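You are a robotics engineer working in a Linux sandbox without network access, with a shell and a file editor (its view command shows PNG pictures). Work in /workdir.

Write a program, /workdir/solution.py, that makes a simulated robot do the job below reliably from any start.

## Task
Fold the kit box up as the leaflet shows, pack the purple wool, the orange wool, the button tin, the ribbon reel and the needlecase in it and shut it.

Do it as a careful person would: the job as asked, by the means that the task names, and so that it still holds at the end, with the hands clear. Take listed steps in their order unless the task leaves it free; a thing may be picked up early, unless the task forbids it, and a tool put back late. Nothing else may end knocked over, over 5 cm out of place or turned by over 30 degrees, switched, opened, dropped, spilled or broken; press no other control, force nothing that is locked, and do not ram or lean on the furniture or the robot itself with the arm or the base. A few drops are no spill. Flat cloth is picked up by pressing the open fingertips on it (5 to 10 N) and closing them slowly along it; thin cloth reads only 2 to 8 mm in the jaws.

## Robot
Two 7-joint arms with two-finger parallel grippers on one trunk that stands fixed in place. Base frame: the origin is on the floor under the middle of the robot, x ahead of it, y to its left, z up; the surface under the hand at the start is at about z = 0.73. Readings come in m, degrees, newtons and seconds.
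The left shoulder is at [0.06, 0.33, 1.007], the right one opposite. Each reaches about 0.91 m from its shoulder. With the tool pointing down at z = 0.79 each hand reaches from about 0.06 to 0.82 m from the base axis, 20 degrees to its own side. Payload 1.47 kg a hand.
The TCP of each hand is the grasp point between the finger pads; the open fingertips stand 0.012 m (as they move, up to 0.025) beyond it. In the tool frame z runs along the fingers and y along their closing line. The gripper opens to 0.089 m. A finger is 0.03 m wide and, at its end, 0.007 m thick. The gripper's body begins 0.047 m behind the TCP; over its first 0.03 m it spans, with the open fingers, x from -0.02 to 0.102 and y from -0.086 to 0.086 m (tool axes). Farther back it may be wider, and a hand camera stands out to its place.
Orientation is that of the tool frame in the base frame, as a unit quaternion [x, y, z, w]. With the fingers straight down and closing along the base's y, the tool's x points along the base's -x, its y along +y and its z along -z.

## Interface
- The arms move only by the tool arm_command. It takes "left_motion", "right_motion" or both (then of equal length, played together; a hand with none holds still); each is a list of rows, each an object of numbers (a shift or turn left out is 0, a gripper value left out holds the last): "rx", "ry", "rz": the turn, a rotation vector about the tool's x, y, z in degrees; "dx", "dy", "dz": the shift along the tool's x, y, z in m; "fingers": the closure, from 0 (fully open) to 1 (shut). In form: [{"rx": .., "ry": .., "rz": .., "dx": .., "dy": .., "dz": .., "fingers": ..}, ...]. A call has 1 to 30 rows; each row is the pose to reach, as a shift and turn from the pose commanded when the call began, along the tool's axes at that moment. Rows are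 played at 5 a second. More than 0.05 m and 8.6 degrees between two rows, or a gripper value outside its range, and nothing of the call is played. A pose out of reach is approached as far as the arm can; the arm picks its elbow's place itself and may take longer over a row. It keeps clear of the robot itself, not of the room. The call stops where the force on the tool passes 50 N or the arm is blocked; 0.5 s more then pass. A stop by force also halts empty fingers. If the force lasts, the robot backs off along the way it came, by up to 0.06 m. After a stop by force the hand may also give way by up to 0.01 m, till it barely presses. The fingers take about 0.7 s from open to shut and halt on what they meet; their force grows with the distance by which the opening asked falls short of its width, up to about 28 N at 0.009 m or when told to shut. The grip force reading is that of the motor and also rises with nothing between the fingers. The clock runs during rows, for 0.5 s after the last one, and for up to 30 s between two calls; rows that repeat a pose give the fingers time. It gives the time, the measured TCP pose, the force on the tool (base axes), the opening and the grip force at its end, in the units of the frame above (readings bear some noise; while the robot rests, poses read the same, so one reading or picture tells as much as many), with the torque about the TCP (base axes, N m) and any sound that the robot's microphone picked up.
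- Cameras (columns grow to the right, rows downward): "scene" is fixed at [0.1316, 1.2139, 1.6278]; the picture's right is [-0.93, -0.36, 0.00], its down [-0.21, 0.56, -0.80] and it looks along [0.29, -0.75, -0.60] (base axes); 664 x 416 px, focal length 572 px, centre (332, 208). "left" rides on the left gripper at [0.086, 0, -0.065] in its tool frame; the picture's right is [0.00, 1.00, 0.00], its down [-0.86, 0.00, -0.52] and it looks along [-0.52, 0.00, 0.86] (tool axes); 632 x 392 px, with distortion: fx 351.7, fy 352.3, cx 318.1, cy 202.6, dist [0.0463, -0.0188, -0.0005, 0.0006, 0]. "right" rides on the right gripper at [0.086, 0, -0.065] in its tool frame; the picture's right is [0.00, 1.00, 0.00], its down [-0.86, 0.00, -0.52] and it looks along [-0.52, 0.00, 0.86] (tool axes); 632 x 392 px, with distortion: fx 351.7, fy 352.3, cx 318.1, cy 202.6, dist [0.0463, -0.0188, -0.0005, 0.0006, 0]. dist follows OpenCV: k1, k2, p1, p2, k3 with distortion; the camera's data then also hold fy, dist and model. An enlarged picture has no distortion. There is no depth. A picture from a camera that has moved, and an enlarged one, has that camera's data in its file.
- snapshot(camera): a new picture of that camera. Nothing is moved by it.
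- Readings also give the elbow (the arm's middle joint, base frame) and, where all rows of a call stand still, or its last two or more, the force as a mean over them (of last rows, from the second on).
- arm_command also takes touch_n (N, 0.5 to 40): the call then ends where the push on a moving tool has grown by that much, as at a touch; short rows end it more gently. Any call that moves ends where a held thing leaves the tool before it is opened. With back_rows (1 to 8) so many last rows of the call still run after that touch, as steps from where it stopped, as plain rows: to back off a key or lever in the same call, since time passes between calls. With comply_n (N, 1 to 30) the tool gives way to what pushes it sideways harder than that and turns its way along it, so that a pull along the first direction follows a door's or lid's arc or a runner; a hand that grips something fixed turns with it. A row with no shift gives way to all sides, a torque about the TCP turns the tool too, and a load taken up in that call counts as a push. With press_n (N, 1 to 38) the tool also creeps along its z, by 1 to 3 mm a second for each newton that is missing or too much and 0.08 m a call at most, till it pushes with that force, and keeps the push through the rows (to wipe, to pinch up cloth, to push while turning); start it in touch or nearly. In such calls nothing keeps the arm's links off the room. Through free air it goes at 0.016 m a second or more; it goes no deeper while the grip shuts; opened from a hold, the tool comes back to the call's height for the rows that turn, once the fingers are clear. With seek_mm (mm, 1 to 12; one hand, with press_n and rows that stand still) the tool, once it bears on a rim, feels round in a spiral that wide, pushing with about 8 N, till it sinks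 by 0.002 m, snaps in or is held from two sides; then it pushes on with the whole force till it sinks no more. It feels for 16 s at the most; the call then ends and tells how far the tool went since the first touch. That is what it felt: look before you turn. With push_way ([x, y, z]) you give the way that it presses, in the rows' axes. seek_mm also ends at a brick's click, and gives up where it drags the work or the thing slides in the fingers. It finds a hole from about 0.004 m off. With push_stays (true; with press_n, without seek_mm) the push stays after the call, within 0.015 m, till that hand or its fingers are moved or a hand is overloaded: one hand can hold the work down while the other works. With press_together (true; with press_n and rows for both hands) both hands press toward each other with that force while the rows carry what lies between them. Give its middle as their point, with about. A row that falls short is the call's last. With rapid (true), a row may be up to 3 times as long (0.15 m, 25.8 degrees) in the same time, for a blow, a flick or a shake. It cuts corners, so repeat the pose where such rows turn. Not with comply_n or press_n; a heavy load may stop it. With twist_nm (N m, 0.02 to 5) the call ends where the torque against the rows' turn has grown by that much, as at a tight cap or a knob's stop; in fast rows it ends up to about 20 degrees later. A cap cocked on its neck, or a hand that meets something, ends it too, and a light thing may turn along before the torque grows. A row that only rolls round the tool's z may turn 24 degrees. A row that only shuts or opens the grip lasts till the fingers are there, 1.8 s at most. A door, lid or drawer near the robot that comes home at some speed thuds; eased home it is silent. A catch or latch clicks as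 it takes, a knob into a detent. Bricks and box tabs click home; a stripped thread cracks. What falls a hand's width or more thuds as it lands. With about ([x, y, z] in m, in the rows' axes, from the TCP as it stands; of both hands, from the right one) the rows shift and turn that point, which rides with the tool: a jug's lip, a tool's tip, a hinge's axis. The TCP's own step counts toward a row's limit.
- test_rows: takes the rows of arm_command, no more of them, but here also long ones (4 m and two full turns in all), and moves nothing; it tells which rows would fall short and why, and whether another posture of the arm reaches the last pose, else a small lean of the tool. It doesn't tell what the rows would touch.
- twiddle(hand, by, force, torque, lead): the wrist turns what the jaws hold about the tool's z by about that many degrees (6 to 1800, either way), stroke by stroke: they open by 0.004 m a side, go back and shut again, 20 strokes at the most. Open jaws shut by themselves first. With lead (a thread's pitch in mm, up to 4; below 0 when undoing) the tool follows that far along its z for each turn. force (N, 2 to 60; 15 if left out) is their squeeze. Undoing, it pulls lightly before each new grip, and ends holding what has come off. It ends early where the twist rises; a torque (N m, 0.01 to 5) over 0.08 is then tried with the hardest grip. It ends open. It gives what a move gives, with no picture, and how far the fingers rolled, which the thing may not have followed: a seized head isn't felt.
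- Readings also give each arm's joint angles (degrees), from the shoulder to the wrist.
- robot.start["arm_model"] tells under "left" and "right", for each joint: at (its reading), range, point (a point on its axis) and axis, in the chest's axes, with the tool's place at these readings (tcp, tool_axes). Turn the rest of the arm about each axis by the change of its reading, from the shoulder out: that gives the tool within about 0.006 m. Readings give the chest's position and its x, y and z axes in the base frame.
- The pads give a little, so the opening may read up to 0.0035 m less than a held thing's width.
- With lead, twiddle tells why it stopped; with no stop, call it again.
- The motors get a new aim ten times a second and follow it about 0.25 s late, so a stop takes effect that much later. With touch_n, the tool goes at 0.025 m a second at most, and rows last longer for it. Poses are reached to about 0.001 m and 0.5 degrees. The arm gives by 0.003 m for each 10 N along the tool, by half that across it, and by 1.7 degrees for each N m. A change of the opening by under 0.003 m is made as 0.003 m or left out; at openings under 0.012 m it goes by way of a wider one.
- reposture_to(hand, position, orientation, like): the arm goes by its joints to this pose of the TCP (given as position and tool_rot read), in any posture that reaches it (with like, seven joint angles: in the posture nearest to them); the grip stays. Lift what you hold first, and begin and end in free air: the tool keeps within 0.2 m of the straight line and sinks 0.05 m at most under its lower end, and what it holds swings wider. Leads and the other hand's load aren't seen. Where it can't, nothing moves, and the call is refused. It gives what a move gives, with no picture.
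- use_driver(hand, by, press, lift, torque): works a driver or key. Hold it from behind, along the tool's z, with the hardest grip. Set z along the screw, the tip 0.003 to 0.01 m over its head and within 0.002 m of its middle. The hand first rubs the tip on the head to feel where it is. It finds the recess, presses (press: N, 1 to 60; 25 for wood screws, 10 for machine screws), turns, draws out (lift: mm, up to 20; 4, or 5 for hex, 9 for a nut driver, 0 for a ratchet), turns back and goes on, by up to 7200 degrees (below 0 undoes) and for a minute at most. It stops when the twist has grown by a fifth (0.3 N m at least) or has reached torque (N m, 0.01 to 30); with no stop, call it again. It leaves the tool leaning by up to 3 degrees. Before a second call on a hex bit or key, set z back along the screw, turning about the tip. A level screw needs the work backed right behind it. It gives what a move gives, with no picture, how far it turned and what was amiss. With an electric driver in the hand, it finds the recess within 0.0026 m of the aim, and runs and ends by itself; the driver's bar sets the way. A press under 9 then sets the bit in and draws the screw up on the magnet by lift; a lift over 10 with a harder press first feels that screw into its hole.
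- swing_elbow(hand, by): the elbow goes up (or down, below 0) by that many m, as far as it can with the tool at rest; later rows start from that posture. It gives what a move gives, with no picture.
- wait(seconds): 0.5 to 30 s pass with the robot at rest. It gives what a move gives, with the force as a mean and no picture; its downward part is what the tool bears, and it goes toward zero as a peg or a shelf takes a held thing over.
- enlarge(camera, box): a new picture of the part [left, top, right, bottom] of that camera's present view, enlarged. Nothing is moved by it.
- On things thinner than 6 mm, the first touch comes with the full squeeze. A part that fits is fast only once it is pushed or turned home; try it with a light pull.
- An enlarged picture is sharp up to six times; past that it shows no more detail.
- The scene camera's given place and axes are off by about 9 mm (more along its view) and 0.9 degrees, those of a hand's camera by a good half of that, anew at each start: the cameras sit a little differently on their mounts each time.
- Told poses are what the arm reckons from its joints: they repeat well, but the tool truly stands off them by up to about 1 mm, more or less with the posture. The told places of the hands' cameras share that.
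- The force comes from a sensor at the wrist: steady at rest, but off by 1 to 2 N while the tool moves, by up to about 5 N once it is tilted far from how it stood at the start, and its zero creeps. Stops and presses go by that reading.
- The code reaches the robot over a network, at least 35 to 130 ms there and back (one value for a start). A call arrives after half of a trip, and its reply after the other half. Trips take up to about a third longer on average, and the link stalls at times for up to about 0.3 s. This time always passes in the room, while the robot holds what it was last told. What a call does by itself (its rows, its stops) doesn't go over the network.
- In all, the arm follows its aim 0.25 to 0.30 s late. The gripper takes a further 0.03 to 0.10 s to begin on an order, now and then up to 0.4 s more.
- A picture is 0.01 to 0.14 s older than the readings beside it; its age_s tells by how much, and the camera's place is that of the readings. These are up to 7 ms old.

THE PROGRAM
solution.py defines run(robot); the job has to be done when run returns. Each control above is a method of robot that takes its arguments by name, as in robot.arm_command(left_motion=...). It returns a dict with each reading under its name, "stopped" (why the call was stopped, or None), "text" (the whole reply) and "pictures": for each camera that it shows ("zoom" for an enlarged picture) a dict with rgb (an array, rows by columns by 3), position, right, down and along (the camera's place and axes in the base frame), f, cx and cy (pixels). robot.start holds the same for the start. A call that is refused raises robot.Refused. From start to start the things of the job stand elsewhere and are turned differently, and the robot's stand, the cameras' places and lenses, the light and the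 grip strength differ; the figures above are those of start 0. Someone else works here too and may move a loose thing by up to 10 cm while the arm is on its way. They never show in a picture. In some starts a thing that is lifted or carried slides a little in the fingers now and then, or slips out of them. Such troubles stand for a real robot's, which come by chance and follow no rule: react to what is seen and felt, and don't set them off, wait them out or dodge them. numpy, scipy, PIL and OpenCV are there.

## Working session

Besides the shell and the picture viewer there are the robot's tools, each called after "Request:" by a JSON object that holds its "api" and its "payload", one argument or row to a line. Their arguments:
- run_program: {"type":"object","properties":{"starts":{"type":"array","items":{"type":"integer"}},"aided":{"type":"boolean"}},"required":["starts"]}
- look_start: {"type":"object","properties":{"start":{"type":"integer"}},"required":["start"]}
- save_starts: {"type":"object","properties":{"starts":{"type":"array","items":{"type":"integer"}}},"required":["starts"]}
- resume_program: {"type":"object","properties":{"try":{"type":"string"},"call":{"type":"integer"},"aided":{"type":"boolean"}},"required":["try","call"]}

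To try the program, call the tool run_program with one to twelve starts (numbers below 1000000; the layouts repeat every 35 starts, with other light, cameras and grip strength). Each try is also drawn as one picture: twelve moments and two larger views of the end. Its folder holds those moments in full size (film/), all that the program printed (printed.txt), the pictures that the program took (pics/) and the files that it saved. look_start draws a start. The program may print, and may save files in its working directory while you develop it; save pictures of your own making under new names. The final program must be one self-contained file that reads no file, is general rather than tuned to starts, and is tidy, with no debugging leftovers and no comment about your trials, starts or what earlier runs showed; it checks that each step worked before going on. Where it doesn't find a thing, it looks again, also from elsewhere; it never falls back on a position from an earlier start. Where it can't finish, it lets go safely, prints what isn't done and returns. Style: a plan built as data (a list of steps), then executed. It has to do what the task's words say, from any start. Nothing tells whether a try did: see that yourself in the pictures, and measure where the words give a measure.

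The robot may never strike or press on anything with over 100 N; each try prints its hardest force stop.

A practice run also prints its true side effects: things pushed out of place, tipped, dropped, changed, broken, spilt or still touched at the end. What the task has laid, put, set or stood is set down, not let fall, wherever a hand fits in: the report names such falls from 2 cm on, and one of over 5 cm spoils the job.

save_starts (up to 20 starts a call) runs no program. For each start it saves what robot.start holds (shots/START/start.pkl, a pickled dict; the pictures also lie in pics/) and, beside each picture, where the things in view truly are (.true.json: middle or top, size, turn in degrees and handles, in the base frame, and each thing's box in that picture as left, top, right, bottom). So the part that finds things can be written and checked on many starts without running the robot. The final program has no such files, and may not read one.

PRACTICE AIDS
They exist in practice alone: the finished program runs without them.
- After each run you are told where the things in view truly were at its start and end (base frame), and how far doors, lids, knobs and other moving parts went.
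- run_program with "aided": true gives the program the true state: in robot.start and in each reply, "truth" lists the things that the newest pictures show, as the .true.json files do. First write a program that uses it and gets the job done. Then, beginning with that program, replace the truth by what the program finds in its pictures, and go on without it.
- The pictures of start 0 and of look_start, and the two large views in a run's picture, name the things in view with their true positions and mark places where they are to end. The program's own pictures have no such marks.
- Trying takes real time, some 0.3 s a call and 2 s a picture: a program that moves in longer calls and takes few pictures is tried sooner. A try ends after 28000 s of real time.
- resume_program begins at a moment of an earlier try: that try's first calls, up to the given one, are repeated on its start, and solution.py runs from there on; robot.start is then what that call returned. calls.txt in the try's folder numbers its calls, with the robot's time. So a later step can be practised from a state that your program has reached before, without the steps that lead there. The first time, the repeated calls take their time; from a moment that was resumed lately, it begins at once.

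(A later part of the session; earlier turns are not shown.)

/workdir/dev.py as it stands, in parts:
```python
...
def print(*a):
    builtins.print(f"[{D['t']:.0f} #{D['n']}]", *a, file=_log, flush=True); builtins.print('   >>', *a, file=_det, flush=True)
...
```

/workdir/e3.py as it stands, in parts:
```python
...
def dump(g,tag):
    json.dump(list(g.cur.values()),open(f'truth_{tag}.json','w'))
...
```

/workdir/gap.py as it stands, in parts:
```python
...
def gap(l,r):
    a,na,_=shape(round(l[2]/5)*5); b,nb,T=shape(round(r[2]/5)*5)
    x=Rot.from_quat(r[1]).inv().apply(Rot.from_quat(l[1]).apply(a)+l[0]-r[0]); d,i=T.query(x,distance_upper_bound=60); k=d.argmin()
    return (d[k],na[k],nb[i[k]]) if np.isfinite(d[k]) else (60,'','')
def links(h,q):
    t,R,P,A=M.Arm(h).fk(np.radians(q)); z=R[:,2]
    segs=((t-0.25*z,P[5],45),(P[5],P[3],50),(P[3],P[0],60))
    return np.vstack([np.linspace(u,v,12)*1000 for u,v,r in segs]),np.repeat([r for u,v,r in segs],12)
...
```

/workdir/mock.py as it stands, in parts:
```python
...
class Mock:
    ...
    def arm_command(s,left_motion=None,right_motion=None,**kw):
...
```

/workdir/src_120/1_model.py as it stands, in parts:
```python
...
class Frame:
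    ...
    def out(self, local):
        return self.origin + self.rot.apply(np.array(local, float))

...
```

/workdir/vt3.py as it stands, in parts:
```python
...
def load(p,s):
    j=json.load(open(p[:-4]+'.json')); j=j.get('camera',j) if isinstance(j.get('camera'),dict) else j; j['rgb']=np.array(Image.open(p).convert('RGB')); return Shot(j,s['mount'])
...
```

Request:
{"api": "run_program", "payload": {
  "starts": [24124],
  "aided": true
}}

```text
start 24124: the program ran to its end; ended at 233 s after 129 calls; force stops 0; side effects: kit box is still touched; picture: runs/125_start24124/film.png
truly, at the start (base frame, m): kit box middle [0.513, 0.261, 0.731], turned 50.0 degrees; purple wool middle [0.438, 0.002, 0.739], turned -33.0 degrees; kit box inside top [0.512, 0.262, 0.733], turned 50.0 degrees; orange wool middle [0.813, -0.089, 0.739], turned 34.0 degrees; button tin middle [0.432, -0.08, 0.739], turned 150.0 degrees; ribbon reel middle [0.651, -0.066, 0.738], turned -56.0 degrees; needlecase middle [0.543, -0.135, 0.738], turned 138.0 degrees; kit box back wall middle [0.436, 0.326, 0.731], turned to -0.0 degrees (shut 90.0, open 0.0); kit box left back ear middle [0.358, 0.234, 0.731], turned to 0.0 degrees (shut 90.0, open 0.0); kit box left side middle [0.435, 0.168, 0.731], turned to 0.0 degrees (shut 90.0, open 0.0); kit box lid middle [0.363, 0.388, 0.731], turned to 0.0 degrees (shut 90.0, open 0.0); kit box right back ear middle [0.515, 0.418, 0.731], turned to 0.0 degrees (shut 90.0, open 0.0); kit box right side middle [0.592, 0.353, 0.731], turned to 0.0 degrees (shut 90.0, open 0.0); kit box front wall middle [0.59, 0.195, 0.731], turned to -0.0 degrees (shut 90.0, open 0.0); kit box left lid wing middle [0.289,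 0.306, 0.731], turned to 0.0 degrees (shut 90.0, open 0.0); kit box left front ear middle [0.513, 0.102, 0.731], turned to -0.0 degrees (shut 90.0, open 0.0)
truly, at the end (base frame, m): kit box middle [0.483, 0.169, 0.731], turned -2.0 degrees; purple wool middle [0.341, -0.09, 0.739], turned -35.0 degrees; kit box inside top [0.483, 0.171, 0.733], turned -2.0 degrees; orange wool middle [0.813, -0.089, 0.739], turned 34.0 degrees; button tin middle [0.43, -0.1, 0.739], turned 149.0 degrees; ribbon reel middle [0.651, -0.066, 0.738], turned -56.0 degrees; needlecase middle [0.543, -0.135, 0.738], turned 138.0 degrees; kit box front wall middle [0.479, 0.068, 0.732], turned to 0.1 degrees (shut 90.0, open 0.0); kit box wall top middle [0.478, 0.04, 0.732], turned to -0.1 degrees (shut 90.0, open 0.0); kit box left side middle [0.388, 0.173, 0.756], turned to 93.2 degrees (shut 90.0, open 0.0); kit box inner wall middle [0.477, 0.012, 0.732], turned to 0.1 degrees (shut 90.0, open 0.0); kit box right side middle [0.578, 0.165, 0.756], turned to 93.2 degrees (shut 90.0, open 0.0); kit box left front ear middle [0.365, 0.079, 0.757], turned to -42.9 degrees (shut 90.0, open 0.0); kit box right front ear middle [0.594, 0.07, 0.757], turned to -42.9 degrees (shut 90.0, open 0.0); kit box back wall middle [0.487, 0.27, 0.732], turned to 0.1 degrees (shut 90.0, open 0.0); kit box left back ear middle [0.373, 0.267, 0.757], turned to -42.9 degrees (shut 90.0, open 0.0)
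truly, parts that move: kit box back wall turns from 90 (shut) to 0 (open) degrees: -0 at the start, -0 to 0.2 on the way, 0.1 at the end; kit box left back ear turns from 90 (shut) to 0 (open) degrees: 0 at the start, -78.8 to 0.1 on the way, -42.9 at the end; kit box left side turns from 90 (shut) to 0 (open) degrees: 0 at the start, 0 to 161.7 on the way, 93.2 at the end; kit box lid turns from 90 (shut) to 0 (open) degrees: 0 at the start, 0 to 0 on the way, 0 at the end; kit box right back ear turns from 90 (shut) to 0 (open) degrees: 0 at the start, -78.9 to 0 on the way, -43 at the end; kit box right side turns from 90 (shut) to 0 (open) degrees: 0 at the start, 0 to 161.4 on the way, 93.2 at the end; kit box front wall turns from 90 (shut) to 0 (open) degrees: -0 at the start, -0 to 0.1 on the way, 0.1 at the end; kit box left lid wing turns from 90 (shut) to 0 (open) degrees: 0 at the start, 0 to 0 on the way, 0 at the end
```

```bash
cd /workdir && cat runs/125_start24124/log.txt | tail -30; grep -n "STOP" runs/125_start24124/detail.txt; awk '/== raise the left side/,0' runs/125_start24124/detail.txt | cut -c1-200; python3 gap.py 125 | tail -20; cat runs/124_start24124/printed.txt
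```

```text
[0 #0] == find the flat box (cpu 0)
[10 #5]   fit 506 263 50.1 err(-3.0 6.7 0.1) 660/1465
[10 #5] == measure the blank where it lies (cpu 1)
[24 #16]   fit 513 262 49.7 err(0.8 0.6 -0.3) 4140/4285
[24 #16] == make room for folding (cpu 2)
[36 #24]   thing button tin [434. -82.   0.] err(-2.6 0.6 30.0)
[59 #39]   thing purple wool [435.  -1. 146.] err(-0.6 -3.7 -0.7)
[80 #51] == lay the blank square (cpu 3)
[85 #55]   fit 513 263 49.7 err(1.3 1.2 -0.3) 1335/1425
[120 #71]   fit 482 170 -2.1 err(1.2 1.9 -0.1) 1480/1550
[120 #71] == measure the blank at the work place (cpu 5)
[151 #94]   fit 481 168 -2.2 err(0.3 0.3 -0.2) 5780/6365
[151 #94] == raise the right side (cpu 6)
[163 #101]   fit 483 169 -2.1 err(1.1 0.0 -0.1) 780/915
[163 #101]   fit 483 169 -2.1 err(1.1 0.0 -0.1) 780/915
[163 #101]   box 483 169 -2.1 True err(1.1 0.0 -0.1) 780/915 err(1.1 0.0 -0.1) 780/915
[197 #115]   fit 482 169 -1.8 err(0.3 0.2 0.2) 860/1040
[197 #115]   fit 482 169 -1.8 err(0.3 0.2 0.2) 860/1040
[197 #115]   box 482 169 -1.8 True err(0.3 0.2 0.2) 860/1040 err(0.3 0.2 0.2) 860/1040
[197 #115]   fold ('side', 1) 93.0 true 93.2
[197 #115] == raise the left side (cpu 8)
[233 #129]   fit 484 169 -2.2 err(0.9 0.4 -0.2) 940/1165
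[233 #129]   fit 484 169 -2.2 err(0.9 0.4 -0.2) 945/1165
[233 #129]   box 484 169 -2.2 True err(0.9 0.4 -0.2) 940/1165 err(0.9 0.4 -0.2) 945/1165
[233 #129]   fold ('side', -1) 93.0 true 93.2
[233 #129] end bac=0 e-+=-43 s-=93 lid=0 e++=-43 s+=93 fro=0 w-=0 e--=-43 top=-0 inn=0 fla=0 w+=0 e+-=-43
36:#30 46.2 set_down:749<put_aside:801 w46.8 BUT[430 -100 9 y149 t0] STOP row 8 (right hand): the force on the tool changed by as much as 
52:#45 70.0 set_down:749<put_aside:801 w42.0 PUR[342 -90 9 y-34 t0] STOP row 8 (right hand): the force on the tool changed by as much as 
67:#58 91.0 slide_blank:924<square_blank:937 w0.0 STOP row 5 (right hand): the force on the tool changed by as much as 
70:#61 97.3 slide_blank:924<square_blank:937 w0.0 STOP row 5 (left hand): the force on the tool changed by as much as w
119:#103 166.7 catch_edge:989<<genexpr>:1013 w80.0 R(-0 0 35) STOP row 4 (left hand): the force on the tool changed by as much as w
126:#110 191.1 bend_over:1031<raise_side:1041 L(1 -0 4) w81.9 R(-1 -0 35) s+=154 e++=-63 e+-=-63 STOP row 3 (left hand): the held thing left the tool; the commanded p
138:#117 201.9 catch_edge:989<<genexpr>:1013 w80.0 R(-1 -0 35) STOP row 4 (left hand): the force on the tool changed by as much as w
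   >> == raise the left side (cpu 8)
#116 200.4 travel:526<lift_edge:1012 w80.0 R(-1 -0 35)
#117 201.9 catch_edge:989<<genexpr>:1013 w80.0 R(-1 -0 35) STOP row 4 (left hand): the force on the tool changed by as much as w
#118 203.5 catch_edge:994<<genexpr>:1013 L(-3 -0 4) w81.3 R(-1 -0 35) @0.1,-0.9 T0.5
#119 205.3 press:502<catch_edge:996 L(-9 -0 5) w83.2 R(-1 -0 35) @-1.4,-2.0 T0.5
#120 206.2 catch_edge:1005<<genexpr>:1013 L(-11 -0 4) w83.2 R(-1 0 35) @-1.3,-1.8 T0.5
#121 208.0 press:502<catch_edge:996 L(-11 -0 4) w83.2 R(-0 0 35) @-1.4,-1.8 T0.5
#122 215.4 lift_edge:1015<raise_side:1040 w80.8 R(0 0 34) s-=44 KIT[483 169 1 y-2 t0]
#123 218.4 lift_edge:1015<raise_side:1040 L(-1 -1 1) w81.3 R(1 0 34) s-=69
#124 222.1 bend_over:1028<raise_side:1041 L(-8 -3 14) w84.8 R(1 1 34) s-=145 e-+=-21 e--=-21
#125 227.9 press:502<bend_over:1030 L(-10 -4 26) w87.6 R(1 1 33) s-=162 e-+=-79 e--=-79
#126 230.3 bend_over:1031<raise_side:1041 w80.0 R(1 1 34) s-=93 e-+=-43 e--=-43
#127 231.5 rise:507<travel:525 w80.0 R(1 1 34)
#128 233.3 travel:526<look_at_box:581 w87.1 R(0 0 34)
#129 233.3 look:443<look_at_box:582
   >>   fit 484 169 -2.2 err(0.9 0.4 -0.2) 940/1165
   >>   fit 484 169 -2.2 err(0.9 0.4 -0.2) 945/1165
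   >>   box 484 169 -2.2 True err(0.9 0.4 -0.2) 940/1165 err(0.9 0.4 -0.2) 945/1165
   >>   fold ('side', -1) 93.0 true 93.2
   >> end bac=0 e-+=-43 s-=93 lid=0 e++=-43 s+=93 fro=0 w-=0 e--=-43 top=-0 inn=0 fla=0 w+=0 e+-=-43
runs/125_start24124
  raise the right side               lift_edge                21 body/block #107
  raise the right side               bend_over                18 block/block #108
  raise the right side               press<bend_over          18 block/block #109
  raise the right side               play                     22 block/block #111
  raise the left side                lift_edge                21 body/block #123
  raise the left side                bend_over                17 block/block #124
  raise the left side                press<bend_over          18 block/block #125
raise the left side: stopped in row 3 (left hand): the arm was blocked (arm near the other arm); the commanded pose is now the measured one
The box is folded, packed and shut.
```

```bash
cd /workdir && cat gap.py; grep -n -i "near the other\|blocked" runs/124_start24124/calls.txt | head; head -c 1500 runs/124_start24124/calls.txt; ls runs/124_start24124
```

```text
import pickle,sys,glob,numpy as np
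from scipy.spatial.transform import Rotation as Rot
from scipy.spatial import cKDTree
from functools import lru_cache
import mock as M
def frustum(a,b,z0,z1,d=4):
    out=[]
    for s in np.linspace(0,1,int(abs(z1-z0)/d)+2):
        x0,x1,y0,y1=np.array(a)*(1-s)+np.array(b)*s; z=z0+(z1-z0)*s
        X=np.linspace(x0,x1,int(abs(x1-x0)/d)+2); Y=np.linspace(y0,y1,int(abs(y1-y0)/d)+2)
        out+=[(x,y,z) for x in X for y in Y if s in(0,1) or x in(X[0],X[-1]) or y in(Y[0],Y[-1])]
    return np.array(out)
BODY={'body':frustum((-22,22,-51,51),(-35,35,-46,46),-46,-152),'block':frustum((-56,-32,-17,17),(-56,-32,-17,17),-83,-119),
 'cam':frustum((78,108,-14,14),(78,108,-14,14),-66,-100),'stem':frustum((80,88,-5,5),(35,43,-5,5),-92,-126),
 'neck':np.array([(38*np.cos(a),38*np.sin(a),z) for a in np.linspace(0,6.28,50) for z in range(-152,-290,-5)])}
@lru_cache(None)
def shape(w):
    t=M.tipz(w/1000)*1000; k=52+34*w/85; P=dict(BODY)
    P['finger']=np.vstack([frustum((-15,15,s*w/2,s*(w/2+7)),(-15,15,s*w/2,s*(w/2+14)),t,t-45) for s in(1,-1)])
    P['link']=np.vstack([frustum((-14,14,s*(w/2),s*(w/2+14)),(-7,7,s*(k-14),s*k),t-45,-38-25*w/85) for s in(1,-1)])
    pts=np.vstack(list(P.values())); return pts,np.repeat(list(P),[len(v) for v in P.values()]),cKDTree(pts)
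def gap(l,r):
    a,na,_=shape(round(l[2]/5)*5); b,nb,T=shape(round(r[2]/5)*5)
    x=Rot.from_quat(r[1]).inv().apply(Rot.from_quat(l[1]).apply(a)+l[0]-r[0]); d,i=T.query(x,distance_upper_bound=60); k=d.argmin()
    return (d[k],na[k],nb[i[k]]) if np.isfinite(d[k]) else (60,'','')
def links(h,q):
    t,R,P,A=M.Arm(h).fk(np.radians(q)); z=R[:,2]
    segs=((t-0.25*z,P[5],45),(P[5],P[3],50),(P[3],P[0],60))
    return np.vstack([np.linspace(u,v,12)*1000 for u,v,r in segs]),np.repeat([r for u,v,r in segs],12)
if __name__=='__main__':
  lim=float(sys.argv[2]) if len(sys.argv)>2 else 25
  for d in sorted(glob.glob(f'runs/{sys.argv[1]}*')):
    best={}
    for c in pickle.load(open(d+'/paths.pkl','rb')):
        rows=[c['after']]+([] if c['touch'] else [{**c['before'],**{h:v[i] for h,v in c['paths'].items()}} for i in range(min(map(len,c['paths'].values())))])
        g=min([gap(r['left'],r['right']) for r in rows if np.linalg.norm(r['left'][0]-r['right'][0])<400] or [(60,'','')])
        L={h:links(h,c['q'][h]) for h in('left','right')}; H={h:Rot.from_quat(c['after'][h][1]).apply(shape(40)[0][::5])+c['after'][h][0] for h in L}
        a=[((np.linalg.norm(L['left'][0][:,None]-L['right'][0],axis=2)-L['left'][1][:,None]-L['right'][1]).min(),'arm','arm')]
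        a+=[((np.linalg.norm(H[h][:,None]-L[o][0],axis=2)-L[o][1]).min(),h+' hand','arm') for h,o in(('left','right'),('right','left'))]
        for x,kind in((g,0),(min(a),1)):
            k=(c['step'],c['who'][0] if c['who'][0] not in('press','travel') else '<'.join(c['who'][:2]),kind)
            if x[0]<best.get(k,(lim,))[0]: best[k]=(*x,c['n'])
    print(d)
    for k,v in best.items(): print('  %-34s %-22s %4.0f %s/%s #%d'%(*k[:2],*v))
1 4.1 s reposture_to
2 5.1 s arm_command
3 9.3 s reposture_to
4 10.3 s arm_command
5 10.4 s snapshot
6 12.2 s arm_command
7 14.2 s arm_command
8 14.3 s snapshot
9 16.1 s arm_command
10 16.1 s snapshot
11 18.6 s reposture_to
12 19.6 s arm_command
13 19.6 s snapshot
14 23.5 s reposture_to
15 24.5 s arm_command
16 24.6 s snapshot
17 27.6 s reposture_to
18 28.6 s arm_command
19 31.1 s reposture_to
20 32.1 s arm_command
21 32.1 s snapshot
22 34.7 s reposture_to
23 36.1 s arm_command
24 36.2 s snapshot
25 37.3 s arm_command
26 40.1 s arm_command
27 42.0 s arm_command
28 43.2 s arm_command
29 44.0 s arm_command
30 46.3 s arm_command
31 47.9 s arm_command
32 49.3 s arm_command
33 50.7 s arm_command
34 52.7 s reposture_to
35 53.7 s arm_command
36 53.8 s snapshot
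37 57.5 s reposture_to
38 58.9 s arm_command
39 59.0 s snapshot
40 60.1 s arm_command
41 62.9 s arm_command
42 64.7 s arm_command
43 65.9 s arm_command
44 67.8 s arm_command
45 70.0 s arm_command
46 71.5 s arm_command
47 73.0 s arm_command
48 74.4 s arm_command
49 78.7 s reposture_to
50 79.7 s arm_command
51 79.8 s snapshot
52 82.6 s reposture_to
53 83.7 s arm_command
54 85.3 s arm_command
55 85.3 s snapshot
56 87.8 s reposture_to
57 89.4 s arm_command
58 91.0 s arm_command
59 94.0 s reposture_to
60 95.7 s arm_command
61 97.3 s arm_command
62 103.9 s arm_command
63 106.7 s arm_command
64 108.1 s arm_command
65 110.4 s arm_command
66 114.3 s reposture_to
67 115.8 s arm_command
68 117.4 s arm_command
69 120.2 s reposture_to
70 1calls.txt
film
film.png
pics
printed.txt
solution.py
```

```bash
cd /workdir && sed -n 95,150p runs/124_start24124/calls.txt | paste - - - ; echo; sed -n 95,130p runs/125_start24124/calls.txt | paste - - -; sed -n '/== raise the right side/,/== raise the left side/p' runs/125_start24124/detail.txt | cut -c1-170
```

```text
95 155.3 s arm_command	96 157.6 s reposture_to	97 159.6 s arm_command
98 161.4 s arm_command	99 163.8 s arm_command	100 164.9 s arm_command
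101 164.9 s snapshot	102 167.4 s arm_command	103 168.8 s arm_command
104 170.4 s arm_command	105 172.2 s arm_command	106 178.8 s arm_command
107 181.7 s arm_command	108 185.6 s arm_command	109 191.4 s arm_command
110 192.9 s arm_command	111 193.8 s arm_command	112 195.6 s arm_command
113 196.8 s arm_command	114 199.2 s arm_command	115 199.2 s snapshot
116 202.5 s arm_command	117 203.9 s arm_command	118 205.5 s arm_command
119 207.3 s arm_command	120 208.1 s arm_command	121 209.9 s arm_command
122 216.6 s arm_command	123 219.6 s arm_command	124 223.8 s arm_command
125 224.9 s arm_command	126 227.2 s arm_command	127 228.9 s arm_command
128 230.8 s arm_command	129 232.2 s arm_command	130 233.6 s arm_command
131 234.8 s arm_command	132 236.8 s arm_command	133 238.4 s arm_command
134 240.3 s arm_command	135 242.7 s arm_command	136 243.7 s arm_command
137 243.8 s snapshot	138 247.1 s arm_command	139 248.6 s arm_command
140 250.2 s arm_command	141 252.0 s arm_command	142 253.6 s arm_command
143 254.9 s arm_command	144 256.6 s arm_command	145 258.4 s arm_command
146 259.8 s arm_command	147 261.2 s arm_command	148 262.8 s arm_command
149 264.6 s arm_command	150 265.9 s arm_command	

95 153.3 s arm_command	96 155.7 s reposture_to	97 157.6 s arm_command
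98 159.5 s arm_command	99 161.9 s arm_command	100 162.9 s arm_command
101 163.0 s snapshot	102 165.3 s arm_command	103 166.7 s arm_command
104 168.3 s arm_command	105 170.2 s arm_command	106 176.8 s arm_command
107 179.6 s arm_command	108 183.6 s arm_command	109 189.4 s arm_command
110 191.1 s arm_command	111 192.7 s arm_command	112 194.5 s arm_command
113 195.5 s arm_command	114 197.3 s arm_command	115 197.4 s snapshot
116 200.4 s arm_command	117 201.9 s arm_command	118 203.5 s arm_command
119 205.3 s arm_command	120 206.2 s arm_command	121 208.0 s arm_command
122 215.4 s arm_command	123 218.4 s arm_command	124 222.1 s arm_command
125 227.9 s arm_command	126 230.3 s arm_command	127 231.5 s arm_command
128 233.3 s arm_command	129 233.4 s snapshot	
   >> == raise the right side (cpu 6)
#95 153.3 travel:526<take_hold:627 w88.8
#96 155.7 swing:516<travel:524
#97 157.6 travel:526<pin:599 w0.0
#98 159.5 pin:600<take_hold:629 R(-1 -1 3) w0.0
#99 161.9 press:502<pin:601 R(-3 -2 28) w0.0
#100 162.9 travel:526<look_at_box:581 w88.8 R(0 0 33)
#101 162.9 look:443<look_at_box:582
   >>   fit 483 169 -2.1 err(1.1 0.0 -0.1) 780/915
   >>   fit 483 169 -2.1 err(1.1 0.0 -0.1) 780/915
   >>   box 483 169 -2.1 True err(1.1 0.0 -0.1) 780/915 err(1.1 0.0 -0.1) 780/915
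#102 165.3 travel:526<lift_edge:1012 w80.0 R(-0 -0 35)
#103 166.7 catch_edge:989<<genexpr>:1013 w80.0 R(-0 0 35) STOP row 4 (left hand): the force on the tool changed by as much as w
#104 168.3 catch_edge:994<<genexpr>:1013 L(0 1 4) w80.4 R(-0 -0 35) @0.7,-1.0 T0.6
#105 170.2 press:502<catch_edge:996 L(9 0 0) w81.9 R(-1 -0 35) @-2.4,0.0 T0.6 s+=2
#106 176.8 lift_edge:1015<raise_side:1040 w80.8 R(-0 0 35) s+=39
#107 179.6 lift_edge:1015<raise_side:1040 L(2 0 -2) w81.3 R(-1 -0 36) s+=69
#108 183.6 bend_over:1028<raise_side:1041 L(5 -1 11) w82.7 R(-1 -0 35) s+=142 e++=-16 e+-=-16
#109 189.4 press:502<bend_over:1030 L(13 -1 24) w88.8 R(-1 0 35) s+=161 e++=-79 e+-=-79
#110 191.1 bend_over:1031<raise_side:1041 L(1 -0 4) w81.9 R(-1 -0 35) s+=154 e++=-63 e+-=-63 STOP row 3 (left hand): the held thing left the tool; the commanded p
#111 192.7 bend_over:1031 L(1 1 1) w80.4 R(-1 -0 36) s+=111 e++=-43 e+-=-43
#112 194.5 bend_over:1031<raise_side:1041 w80.0 R(-1 -0 36) s+=93
#113 195.5 rise:507<travel:525 w80.0 R(-1 -0 35)
#114 197.3 travel:526<look_at_box:581 w88.8 R(-1 -0 35)
#115 197.3 look:443<look_at_box:582
   >>   fit 482 169 -1.8 err(0.3 0.2 0.2) 860/1040
   >>   fit 482 169 -1.8 err(0.3 0.2 0.2) 860/1040
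   >>   box 482 169 -1.8 True err(0.3 0.2 0.2) 860/1040 err(0.3 0.2 0.2) 860/1040
   >>   fold ('side', 1) 93.0 true 93.2
   >> == raise the left side (cpu 8)
```

```bash
cd /workdir && cat > solution.py <<'E'
import pickle
def run(robot):
    s = robot.start
    print(s['text'])
    pickle.dump({k: v for k, v in s.items() if k.startswith(('left_', 'right_'))}, open('s.pkl', 'wb'))
E
```

```text
(no output)
```

Request:
{"api": "resume_program", "payload": {
  "try": "124_start24124",
  "call": 125,
  "aided": true
}}

```text
start 24124: the program ran to its end; ended at 225 s after 0 calls; force stops 0; side effects: kit box is still touched; kit box left side is still touched; picture: runs/126_start24124/film.png
truly, at the start (base frame, m): kit box middle [0.513, 0.261, 0.731], turned 50.0 degrees; purple wool middle [0.438, 0.002, 0.739], turned -33.0 degrees; kit box inside top [0.512, 0.262, 0.733], turned 50.0 degrees; orange wool middle [0.813, -0.089, 0.739], turned 34.0 degrees; button tin middle [0.432, -0.08, 0.739], turned 150.0 degrees; ribbon reel middle [0.651, -0.066, 0.738], turned -56.0 degrees; needlecase middle [0.543, -0.135, 0.738], turned 138.0 degrees; kit box back wall middle [0.436, 0.326, 0.731], turned to -0.0 degrees (shut 90.0, open 0.0); kit box left back ear middle [0.358, 0.234, 0.731], turned to 0.0 degrees (shut 90.0, open 0.0); kit box left side middle [0.435, 0.168, 0.731], turned to 0.0 degrees (shut 90.0, open 0.0); kit box lid middle [0.363, 0.388, 0.731], turned to 0.0 degrees (shut 90.0, open 0.0); kit box right back ear middle [0.515, 0.418, 0.731], turned to 0.0 degrees (shut 90.0, open 0.0); kit box right side middle [0.592, 0.353, 0.731], turned to 0.0 degrees (shut 90.0, open 0.0); kit box front wall middle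 [0.59, 0.195, 0.731], turned to -0.0 degrees (shut 90.0, open 0.0); kit box left lid wing middle [0.289, 0.306, 0.731], turned to 0.0 degrees (shut 90.0, open 0.0); kit box left front ear middle [0.513, 0.102, 0.731], turned to -0.0 degrees (shut 90.0, open 0.0)
truly, at the end (base frame, m): kit box middle [0.483, 0.169, 0.731], turned -2.0 degrees; purple wool middle [0.341, -0.09, 0.739], turned -34.0 degrees; kit box inside top [0.483, 0.17, 0.733], turned -2.0 degrees; orange wool middle [0.813, -0.089, 0.739], turned 34.0 degrees; button tin middle [0.43, -0.1, 0.739], turned 149.0 degrees; ribbon reel middle [0.651, -0.066, 0.738], turned -56.0 degrees; kit box front wall middle [0.479, 0.068, 0.732], turned to 0.1 degrees (shut 90.0, open 0.0); kit box left side middle [0.408, 0.172, 0.744], turned to 150.4 degrees (shut 90.0, open 0.0); kit box back wall middle [0.487, 0.27, 0.731], turned to 0.1 degrees (shut 90.0, open 0.0); kit box wall top middle [0.477, 0.04, 0.732], turned to -0.0 degrees (shut 90.0, open 0.0); kit box left back ear middle [0.402, 0.265, 0.76], turned to -44.4 degrees (shut 90.0, open 0.0); kit box left front ear middle [0.394, 0.078, 0.761], turned to -44.4 degrees (shut 90.0, open 0.0); kit box right side middle [0.578, 0.165, 0.756], turned to 93.2 degrees (shut 90.0, open 0.0); kit box inner wall middle [0.476, 0.012, 0.732], turned to 0.1 degrees (shut 90.0, open 0.0); kit box right front ear middle [0.594, 0.07, 0.757], turned to -42.9 degrees (shut 90.0, open 0.0); kit box right back ear middle [0.6, 0.257, 0.757], turned to -42.9 degrees (shut 90.0, open 0.0)
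truly, parts that move: kit box back wall turns from 90 (shut) to 0 (open) degrees: -0 at the start, -0 to 0.1 on the way, 0.1 at the end; kit box left back ear turns from 90 (shut) to 0 (open) degrees: 0 at the start, -44.4 to 0.1 on the way, -44.4 at the end; kit box left side turns from 90 (shut) to 0 (open) degrees: 0 at the start, 0 to 150.4 on the way, 150.4 at the end; kit box lid turns from 90 (shut) to 0 (open) degrees: 0 at the start, 0 to 0 on the way, 0 at the end; kit box right back ear turns from 90 (shut) to 0 (open) degrees: 0 at the start, -78.8 to 0 on the way, -42.9 at the end; kit box right side turns from 90 (shut) to 0 (open) degrees: 0 at the start, 0 to 161.4 on the way, 93.2 at the end; kit box front wall turns from 90 (shut) to 0 (open) degrees: -0 at the start, -0 to 0.1 on the way, 0.1 at the end; kit box left lid wing turns from 90 (shut) to 0 (open) degrees: 0 at the start, 0 to 0 on the way, 0 at the end
time_s: 224.9
left_position: [0.462, 0.1973, 0.7633]
left_tool_rot: [0.718, 0.696, -0.016, -0.013]
left_contact_force: [-5.5, -0.1, 5.8]
left_mean force: [-9.02, -2.17, 15.81]
left_moment: [0.01, 0.41, 0.04]
left_opening: 0.0823
left_finger_force: 4.8
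left_joint angles: [-92.0, -42.6, 110.1, 132.1, 57.6, 50.6, 65.9]
left_elbow: [0.1169, 0.12, 1.21]
right_position: [0.4804, 0.1186, 0.7609]
right_tool_rot: [-0.67, 0.692, 0.183, 0.196]
right_contact_force: [0.7, 0.6, 33.9]
right_mean force: [0.86, 0.68, 33.72]
right_still pressing with: 35
right_moment: [-0.07, 0.05, 0.06]
right_opening: 0.0
right_finger_force: 17.1
right_joint angles: [79.5, 45.9, -42.8, 106.5, 87.7, 45.2, 73.0]
right_elbow: [0.1381, -0.103, 1.1831]
left joints allow a turn about the tool's z of: [280.0, 0.0]
chest position: [-0.0008, -0.0002, 1.0073]
chest axes: [[1.0, 0.0, 0.0007], [0.0, 1.0, 0.0002], [-0.0007, -0.0002, 1.0]]
stops so far: 1
stopped in row 3 (left hand): the arm was blocked (arm near the other arm); the commanded pose is now the measured one
```

```bash
cd /workdir && cat > g2.py <<'E'
import pickle,glob,numpy as np
from gap import *
s=pickle.load(open('runs/126_start24124/s.pkl','rb'))
P={h:(np.array(s[h+'_position'])*1000,s[h+'_tool_rot'],s[h+'_opening']*1000) for h in('left','right')}
print('hands',gap(P['left'],P['right']))
def arms(q,after):
    L={h:links(h,q[h]) for h in q}
    D=np.linalg.norm(L['left'][0][:,None]-L['right'][0],axis=2)-L['left'][1][:,None]-L['right'][1]
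    i=np.unravel_index(D.argmin(),D.shape); return round(D.min()),i
print(arms({h:s[h+'_joint angles'] for h in P},P))
for c in pickle.load(open('runs/125_start24124/paths.pkl','rb')):
    if c['n']>=95: print(c['n'],c['who'][0],np.round(c['q']['left']).astype(int),np.round(c['q']['right']).astype(int),arms(c['q'],0),np.round(c['after']['left'][0]), round(gap(c['after']['left'],c['after']['right'])[0]))
E
python3 g2.py; ls runs | awk -F_ '{print $1}' | uniq | tail -30 | xargs; grep -l "near the other" runs/*/printed.txt runs/*/detail.txt 2>/dev/null
```

```text
hands (np.float64(17.456351145769474), np.str_('block'), np.str_('block'))
(59, (np.int64(12), np.int64(12)))
95 travel [-75 -35  73 123  35  72  70] [ 20 -18   0 129   0  69  20] (328, (np.int64(14), np.int64(0))) [484. 252. 964.] 60
97 travel [-75 -35  73 123  35  72  70] [ 81  45 -44 107  85  46  76] (168, (np.int64(24), np.int64(24))) [484. 252. 964.] 60
98 pin [-75 -35  73 123  35  72  70] [ 80  46 -44 106  86  46  75] (168, (np.int64(24), np.int64(24))) [484. 252. 964.] 60
99 press [-75 -35  73 123  35  72  70] [ 80  46 -43 107  87  45  73] (169, (np.int64(24), np.int64(24))) [483. 252. 964.] 60
100 travel [-75 -35  73 123  35  72  70] [ 80  46 -43 107  87  45  73] (169, (np.int64(24), np.int64(24))) [483. 252. 964.] 60
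102 travel [-116  -56  122   99   55   62   72] [ 80  46 -43 107  87  45  74] (43, (np.int64(16), np.int64(12))) [594. 166. 754.] 38
103 catch_edge [-116  -57  122  100   55   61   72] [ 80  46 -43 107  87  45  74] (40, (np.int64(16), np.int64(12))) [594. 165. 748.] 36
104 catch_edge [-115  -56  122  101   56   60   72] [ 80  46 -43 107  87  45  74] (39, (np.int64(16), np.int64(12))) [590. 166. 747.] 34
105 press [-114  -56  122  103   57   59   71] [ 80  46 -43 107  87  45  74] (39, (np.int64(16), np.int64(12))) [586. 166. 748.] 34
107 lift_edge [-114  -52  118  101   50   70   74] [ 80  46 -43 107  87  45  74] (62, (np.int64(15), np.int64(12))) [558. 167. 786.] 32
108 bend_over [-99 -44 114 126  58  48  66] [ 80  46 -43 107  87  45  74] (57, (np.int64(13), np.int64(12))) [509. 195. 768.] 18
109 press [-101  -45  118  126   62   44   63] [ 80  46 -43 107  87  45  74] (51, (np.int64(13), np.int64(12))) [509. 195. 748.] 18
111 play [-103  -45  115  120   54   53   68] [ 80  46 -43 107  87  45  74] (65, (np.int64(14), np.int64(12))) [528. 195. 778.] 22
112 bend_over [-104  -45  112  110   49   61   74] [ 80  46 -43 107  87  45  74] (76, (np.int64(14), np.int64(12))) [560. 166. 827.] 30
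113 rise [-102  -42  109  109   45   64   76] [ 80  46 -43 107  87  45  74] (98, (np.int64(14), np.int64(13))) [559. 166. 860.] 33
114 travel [-75 -32  74 123  33  71  72] [ 80  46 -43 107  87  45  74] (179, (np.int64(24), np.int64(24))) [486. 251. 964.] 60
116 travel [-64 -40 101 150  68  41  68] [ 80  46 -43 107  87  45  74] (71, (np.int64(12), np.int64(14))) [370. 172. 754.] 35
117 catch_edge [-65 -41 103 150  70  40  67] [ 80  46 -43 107  87  45  74] (70, (np.int64(12), np.int64(13))) [370. 172. 748.] 34
118 catch_edge [-68 -41 104 149  70  41  67] [ 80  46 -43 107  87  45  74] (66, (np.int64(12), np.int64(13))) [376. 173. 747.] 33
119 press [-69 -41 105 148  69  41  67] [ 80  46 -43 107  87  45  74] (64, (np.int64(12), np.int64(13))) [378. 173. 746.] 32
120 catch_edge [-68 -41 104 148  69  41  67] [ 80  46 -43 107  87  45  74] (64, (np.int64(12), np.int64(13))) [378. 173. 746.] 32
121 press [-68 -41 104 148  69  41  67] [ 80  46 -43 107  87  45  74] (64, (np.int64(12), np.int64(13))) [378. 173. 746.] 32
123 lift_edge [-60 -40  94 150  66  37  69] [ 80  46 -43 107  87  45  74] (68, (np.int64(12), np.int64(14))) [406. 172. 792.] 30
124 bend_over [-90 -42 109 133  58  50  66] [ 80  46 -43 107  87  45  74] (59, (np.int64(12), np.int64(12))) [461. 198. 767.] 18
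125 press [-96 -42 114 131  56  48  66] [ 80  46 -43 107  87  45  74] (58, (np.int64(12), np.int64(12))) [468. 197. 754.] 18
126 bend_over [-68 -35  92 141  49  49  76] [ 80  46 -43 107  87  45  74] (68, (np.int64(12), np.int64(13))) [414. 172. 813.] 24
127 rise [-59 -36  80 140  44  57  79] [ 80  46 -43 107  87  45  74] (90, (np.int64(12), np.int64(14))) [414. 172. 860.] 32
128 travel [-72 -29  72 124  30  69  75] [ 80  46 -43 107  87  45  74] (196, (np.int64(24), np.int64(24))) [485. 253. 964.] 60
097 098 099 100 101 102 103 104 105 106 107 108 109 110 111 112 113 114 115 116 117 118 119 120 121 122 123 124 125 126
runs/124_start24124/printed.txt
runs/126_start24124/printed.txt
```

View /workdir/runs/126_start24124/film.png

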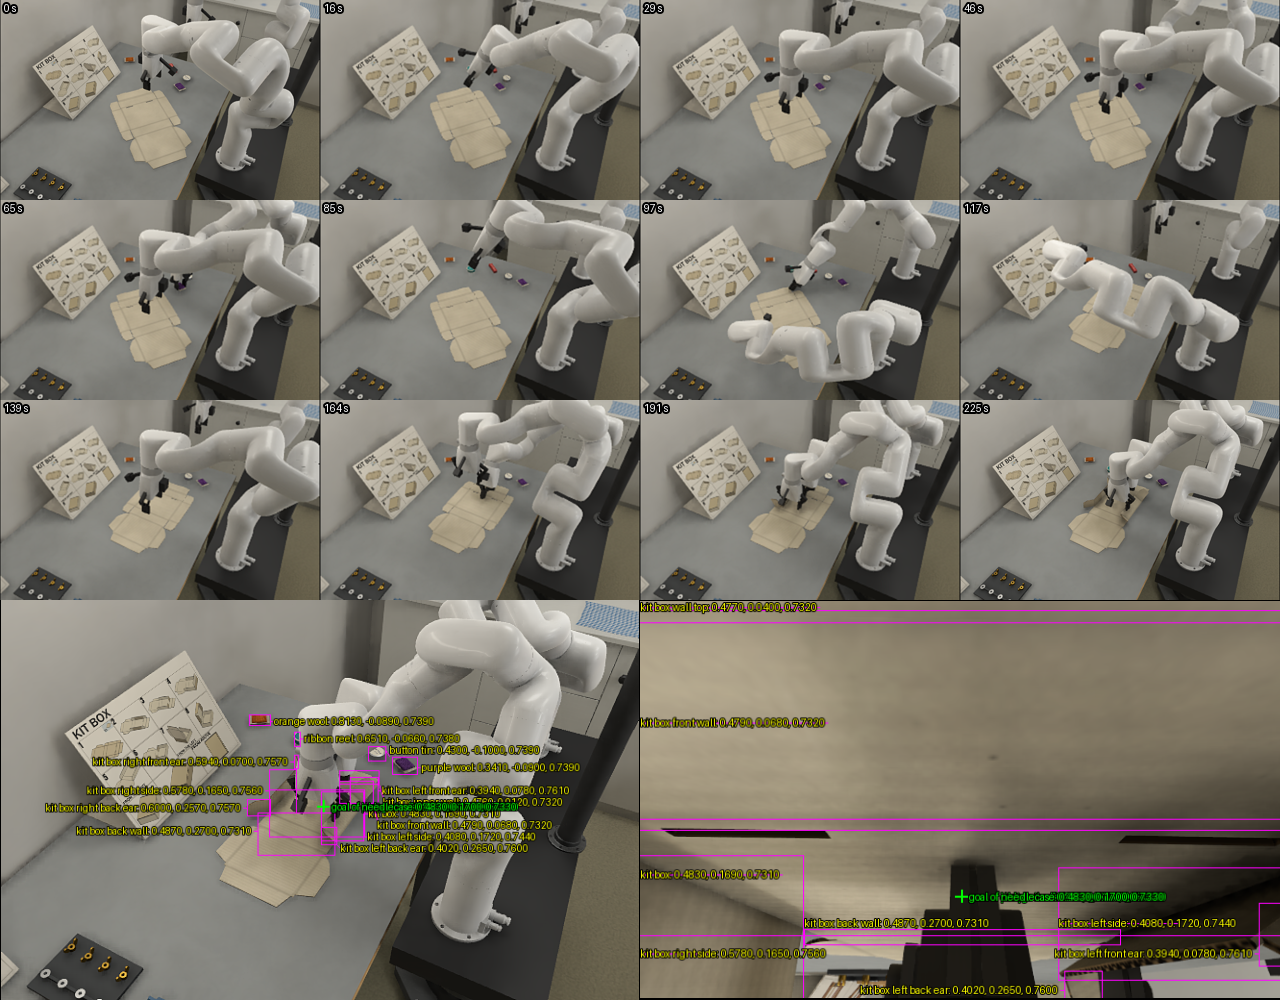

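```bash
cd /workdir && cat > solution.py <<'E'
import numpy as np
from scipy.spatial.transform import Rotation as R
def run(robot):
    s = robot.start
    rot = R.from_quat(s['left_tool_rot'])
    for dy in (-16, -12, -8, -4, -2, 0, 2, 4, 8):
        rows = []
        for k in range(1, 6):
            d = rot.inv().apply(np.array([1.5 * k, dy, -4 * k]) / 1000)
            rows.append(dict(dx=d[0], dy=d[1], dz=d[2]))
        print(dy, robot.test_rows(left_motion=rows)['text'][:330].replace('\n', ' | '))
E
```

```text
(no output)
```

Request:
{"api": "resume_program", "payload": {
  "try": "124_start24124",
  "call": 124
}}

```text
start 24124: the program ran to its end; ended at 224 s after 9 calls; force stops 0; side effects: kit box is still touched; kit box left side is still touched; picture: runs/127_start24124/film.png
truly, at the start (base frame, m): kit box middle [0.513, 0.261, 0.731], turned 50.0 degrees; purple wool middle [0.438, 0.002, 0.739], turned -33.0 degrees; kit box inside top [0.512, 0.262, 0.733], turned 50.0 degrees; orange wool middle [0.813, -0.089, 0.739], turned 34.0 degrees; button tin middle [0.432, -0.08, 0.739], turned 150.0 degrees; ribbon reel middle [0.651, -0.066, 0.738], turned -56.0 degrees; needlecase middle [0.543, -0.135, 0.738], turned 138.0 degrees; kit box back wall middle [0.436, 0.326, 0.731], turned to -0.0 degrees (shut 90.0, open 0.0); kit box left back ear middle [0.358, 0.234, 0.731], turned to 0.0 degrees (shut 90.0, open 0.0); kit box left side middle [0.435, 0.168, 0.731], turned to 0.0 degrees (shut 90.0, open 0.0); kit box lid middle [0.363, 0.388, 0.731], turned to 0.0 degrees (shut 90.0, open 0.0); kit box right back ear middle [0.515, 0.418, 0.731], turned to 0.0 degrees (shut 90.0, open 0.0); kit box right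 side middle [0.592, 0.353, 0.731], turned to 0.0 degrees (shut 90.0, open 0.0); kit box front wall middle [0.59, 0.195, 0.731], turned to -0.0 degrees (shut 90.0, open 0.0); kit box left lid wing middle [0.289, 0.306, 0.731], turned to 0.0 degrees (shut 90.0, open 0.0); kit box left front ear middle [0.513, 0.102, 0.731], turned to -0.0 degrees (shut 90.0, open 0.0)
truly, at the end (base frame, m): kit box middle [0.483, 0.169, 0.731], turned -2.0 degrees; purple wool middle [0.341, -0.09, 0.739], turned -34.0 degrees; kit box inside top [0.483, 0.17, 0.733], turned -2.0 degrees; orange wool middle [0.813, -0.089, 0.739], turned 34.0 degrees; button tin middle [0.43, -0.1, 0.739], turned 149.0 degrees; ribbon reel middle [0.651, -0.066, 0.738], turned -56.0 degrees; kit box front wall middle [0.479, 0.068, 0.732], turned to 0.1 degrees (shut 90.0, open 0.0); kit box left side middle [0.407, 0.172, 0.744], turned to 148.8 degrees (shut 90.0, open 0.0); kit box back wall middle [0.487, 0.27, 0.731], turned to 0.1 degrees (shut 90.0, open 0.0); kit box wall top middle [0.477, 0.04, 0.732], turned to -0.0 degrees (shut 90.0, open 0.0); kit box left back ear middle [0.403, 0.268, 0.758], turned to -34.8 degrees (shut 90.0, open 0.0); kit box left front ear middle [0.395, 0.075, 0.758], turned to -34.9 degrees (shut 90.0, open 0.0); kit box right side middle [0.578, 0.165, 0.756], turned to 93.2 degrees (shut 90.0, open 0.0); kit box inner wall middle [0.476, 0.012, 0.732], turned to 0.1 degrees (shut 90.0, open 0.0); kit box right front ear middle [0.594, 0.07, 0.757], turned to -42.9 degrees (shut 90.0, open 0.0); kit box right back ear middle [0.6, 0.257, 0.757], turned to -42.9 degrees (shut 90.0, open 0.0)
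truly, parts that move: kit box back wall turns from 90 (shut) to 0 (open) degrees: -0 at the start, -0 to 0.1 on the way, 0.1 at the end; kit box left back ear turns from 90 (shut) to 0 (open) degrees: 0 at the start, -34.8 to 0.1 on the way, -34.8 at the end; kit box left side turns from 90 (shut) to 0 (open) degrees: 0 at the start, 0 to 148.8 on the way, 148.8 at the end; kit box lid turns from 90 (shut) to 0 (open) degrees: 0 at the start, 0 to 0 on the way, 0 at the end; kit box right back ear turns from 90 (shut) to 0 (open) degrees: 0 at the start, -78.8 to 0 on the way, -42.9 at the end; kit box right side turns from 90 (shut) to 0 (open) degrees: 0 at the start, 0 to 161.4 on the way, 93.2 at the end; kit box front wall turns from 90 (shut) to 0 (open) degrees: -0 at the start, -0 to 0.1 on the way, 0.1 at the end; kit box left lid wing turns from 90 (shut) to 0 (open) degrees: 0 at the start, 0 to 0 on the way, 0 at the end
-16 every row is in reach
-12 every row is in reach
-8 every row is in reach
-4 every row is in reach
-2 every row is in reach
0 every row is in reach
2 every row is in reach
4 every row is in reach
8 every row is in reach
```

```bash
cd /workdir && cat > solution.py <<'E'
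import numpy as np, pickle
from scipy.spatial.transform import Rotation as R
def run(robot):
    st = dict(r=robot.start); out = []
    def go(hand, d, n=1):
        rot = R.from_quat(st['r'][hand + '_tool_rot'])
        rows = [dict(zip(('dx', 'dy', 'dz'), map(float, rot.inv().apply(np.array(d) * min(k / n, 1) / 1000)))) for k in range(1, n + 5)]
        st['r'] = robot.arm_command(**{hand + '_motion': rows})
        return st['r']['stopped']
    go('left', (-50, 20, 20), 4); go('left', (0, 0, 60), 3); go('right', (0, 0, 80), 3)
    def probe(tag, x, z):
        r = st['r']; p = np.array(r['left_position']) * 1000
        go('left', np.array((x, 225, z + 80)) - p, 4)
        for k in range(25):
            stopped = go('left', (0, -3, 0))
            r = st['r']
            if stopped: break
        print(tag, x, z, 'y', r['left_position'][1], (stopped or '')[:80], r['left_elbow'], r['right_elbow'], r['left_contact_force'])
        out.append((tag, {k: v for k, v in r.items() if k.startswith(('left_', 'right_'))}))
        pickle.dump(out, open('s.pkl', 'wb'))
        go('left', (0, 30, 0), 2)
    for x, z in ((440, 775), (462, 763), (470, 752), (509, 760), (545, 780)): probe('in', x, z)
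    for hand in ('left',):
        for by in (0.03, 0.03):
            try:
                st['r'] = robot.swing_elbow(hand=hand, by=by); print(st['r'][hand + '_elbow'])
            except robot.Refused as e: print(e)
    probe('up', 462, 763)
E
```

```text
(no output)
```

Request:
{"api": "resume_program", "payload": {
  "try": "124_start24124",
  "call": 124
}}

```text
start 24124: the program ran to its end; ended at 500 s after 167 calls; force stops 0; side effects: none; picture: runs/128_start24124/film.png
truly, at the start (base frame, m): kit box middle [0.513, 0.261, 0.731], turned 50.0 degrees; purple wool middle [0.438, 0.002, 0.739], turned -33.0 degrees; kit box inside top [0.512, 0.262, 0.733], turned 50.0 degrees; orange wool middle [0.813, -0.089, 0.739], turned 34.0 degrees; button tin middle [0.432, -0.08, 0.739], turned 150.0 degrees; ribbon reel middle [0.651, -0.066, 0.738], turned -56.0 degrees; needlecase middle [0.543, -0.135, 0.738], turned 138.0 degrees; kit box back wall middle [0.436, 0.326, 0.731], turned to -0.0 degrees (shut 90.0, open 0.0); kit box left back ear middle [0.358, 0.234, 0.731], turned to 0.0 degrees (shut 90.0, open 0.0); kit box left side middle [0.435, 0.168, 0.731], turned to 0.0 degrees (shut 90.0, open 0.0); kit box lid middle [0.363, 0.388, 0.731], turned to 0.0 degrees (shut 90.0, open 0.0); kit box right back ear middle [0.515, 0.418, 0.731], turned to 0.0 degrees (shut 90.0, open 0.0); kit box right side middle [0.592, 0.353, 0.731], turned to 0.0 degrees (shut 90.0, open 0.0); kit box front wall middle [0.59, 0.195, 0.731], turned to -0.0 degrees (shut 90.0, open 0.0); kit box left lid wing middle [0.289, 0.306, 0.731], turned to 0.0 degrees (shut 90.0, open 0.0); kit box left front ear middle [0.513, 0.102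, 0.731], turned to -0.0 degrees (shut 90.0, open 0.0)
truly, at the end (base frame, m): kit box middle [0.478, 0.165, 0.731], turned -3.0 degrees; purple wool middle [0.341, -0.09, 0.739], turned -34.0 degrees; kit box inside top [0.478, 0.166, 0.733], turned -3.0 degrees; orange wool middle [0.813, -0.089, 0.739], turned 34.0 degrees; button tin middle [0.43, -0.1, 0.739], turned 149.0 degrees; ribbon reel middle [0.651, -0.066, 0.738], turned -56.0 degrees; kit box front wall middle [0.473, 0.063, 0.732], turned to 0.1 degrees (shut 90.0, open 0.0); kit box wall top middle [0.472, 0.036, 0.732], turned to -0.0 degrees (shut 90.0, open 0.0); kit box left side middle [0.376, 0.17, 0.755], turned to 76.0 degrees (shut 90.0, open 0.0); kit box right side middle [0.573, 0.16, 0.756], turned to 93.0 degrees (shut 90.0, open 0.0); kit box left front ear middle [0.365, 0.068, 0.754], turned to -11.5 degrees (shut 90.0, open 0.0); kit box inner wall middle [0.471, 0.008, 0.732], turned to 0.1 degrees (shut 90.0, open 0.0); kit box right front ear middle [0.589, 0.064, 0.757], turned to -42.9 degrees (shut 90.0, open 0.0); kit box back wall middle [0.483, 0.266, 0.732], turned to 0.1 degrees (shut 90.0, open 0.0); kit box left back ear middle [0.375, 0.27, 0.754], turned to -11.5 degrees (shut 90.0, open 0.0); kit box right back ear middle [0.597, 0.252, 0.757], turned to -42.9 degrees (shut 90.0, open 0.0)
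truly, parts that move: kit box back wall turns from 90 (shut) to 0 (open) degrees: -0 at the start, -0 to 0.1 on the way, 0.1 at the end; kit box left back ear turns from 90 (shut) to 0 (open) degrees: 0 at the start, -29.5 to 0 on the way, -11.5 at the end; kit box left side turns from 90 (shut) to 0 (open) degrees: 0 at the start, 0 to 147.6 on the way, 76 at the end; kit box lid turns from 90 (shut) to 0 (open) degrees: 0 at the start, 0 to 0 on the way, 0 at the end; kit box right back ear turns from 90 (shut) to 0 (open) degrees: 0 at the start, -42.9 to 0 on the way, -42.9 at the end; kit box right side turns from 90 (shut) to 0 (open) degrees: 0 at the start, 0 to 93.2 on the way, 93 at the end; kit box front wall turns from 90 (shut) to 0 (open) degrees: -0 at the start, -0 to 0.1 on the way, 0.1 at the end; kit box left lid wing turns from 90 (shut) to 0 (open) degrees: 0 at the start, 0 to 0 on the way, 0 at the end
in 440 775 y 0.1495  [0.0398, 0.1419, 1.2369] [0.122, -0.124, 1.2132] [0.8, -0.1, 0.0]
in 462 763 y 0.157  [0.0709, 0.142, 1.238] [0.1249, -0.1291, 1.216] [2.1, 12.8, 0.8]
in 470 752 y 0.1587  [0.0839, 0.1411, 1.2352] [0.1261, -0.129, 1.217] [1.9, 15.7, 1.5]
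in 509 760 y 0.1507  [0.1101, 0.1279, 1.2199] [0.122, -0.1241, 1.2129] [0.6, -0.4, 0.1]
in 545 780 y 0.1498  [0.136, 0.1269, 1.2111] [0.122, -0.1241, 1.2129] [0.8, -0.4, 0.2]
[0.147, 0.1732, 1.2441]
[0.1621, 0.2351, 1.2699]
up 462 763 y 0.1569  [0.1211, 0.277, 1.294] [0.126, -0.1289, 1.216] [1.7, 13.1, 0.5]
```

```bash
cd /workdir && cat > g3.py <<'E'
import pickle,glob,numpy as np
from gap import *
def arms(q):
    L={h:links(h,q[h]) for h in q}
    D=np.linalg.norm(L['left'][0][:,None]-L['right'][0],axis=2)-L['left'][1][:,None]-L['right'][1]
    i=np.unravel_index(D.argmin(),D.shape); return round(D.min()),tuple(map(int,i))
for tag,s in pickle.load(open('runs/128_start24124/s.pkl','rb')):
    P={h:(np.array(s[h+'_position'])*1000,s[h+'_tool_rot'],s[h+'_opening']*1000) for h in('left','right')}
    print(tag,P['left'][0],P['right'][0],gap(P['left'],P['right']),arms({h:s[h+'_joint angles'] for h in P}),s['left_joint angles'],s['right_joint angles'])
st=pickle.load(open(sorted(glob.glob('shots/*/start.pkl'))[0],'rb'))
m=st['arm_model']['left']
print([ (j['range']) for j in (m['joints'] if 'joints' in m else m.values()) if isinstance(j,dict) and 'range' in j])
E
python3 g3.py
```

```text
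in [439.1 149.5 855.6] [474.3 114.8 816. ] (np.float64(2.5051535172292683), np.str_('body'), np.str_('block')) (51, (12, 12)) [-67.9, -38.6, 88.4, 133.3, 47.0, 58.6, 79.0] [83.7, 39.0, -48.0, 108.8, 77.8, 47.6, 81.2]
in [462.6 157.  842.3] [476.6 107.3 815.7] (np.float64(1.0300213303426795), np.str_('block'), np.str_('block')) (64, (12, 12)) [-77.1, -37.2, 95.1, 130.7, 48.7, 56.5, 76.4] [82.6, 37.9, -47.3, 110.4, 80.7, 47.2, 77.4]
in [471.9 158.7 832.5] [477.5 104.9 814.8] (np.float64(0.5972835413908392), np.str_('block'), np.str_('block')) (65, (12, 12)) [-81.3, -37.2, 98.9, 129.6, 49.8, 55.1, 75.0] [82.3, 37.8, -47.3, 110.7, 80.9, 47.3, 76.9]
in [509.2 150.7 840.6] [474.  114.8 816. ] (np.float64(1.1365353873862791), np.str_('block'), np.str_('block')) (44, (13, 12)) [-89.6, -40.9, 103.8, 120.4, 48.1, 58.9, 76.6] [83.7, 39.0, -47.9, 108.8, 77.7, 47.5, 81.3]
in [545.7 149.8 860. ] [474.  114.7 816. ] (np.float64(7.151882730810881), np.str_('body'), np.str_('block')) (56, (14, 12)) [-97.0, -43.1, 105.9, 111.5, 47.2, 63.8, 76.9] [83.7, 38.9, -47.9, 108.8, 77.7, 47.5, 81.3]
up [462.8 156.9 842.4] [476.9 107.3 815.8] (np.float64(0.9700084478662538), np.str_('block'), np.str_('block')) (95, (3, 12)) [-110.2, -6.9, 132.7, 134.0, 10.5, 41.2, 103.6] [82.4, 37.9, -47.2, 110.4, 80.6, 47.2, 77.4]
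[]
```

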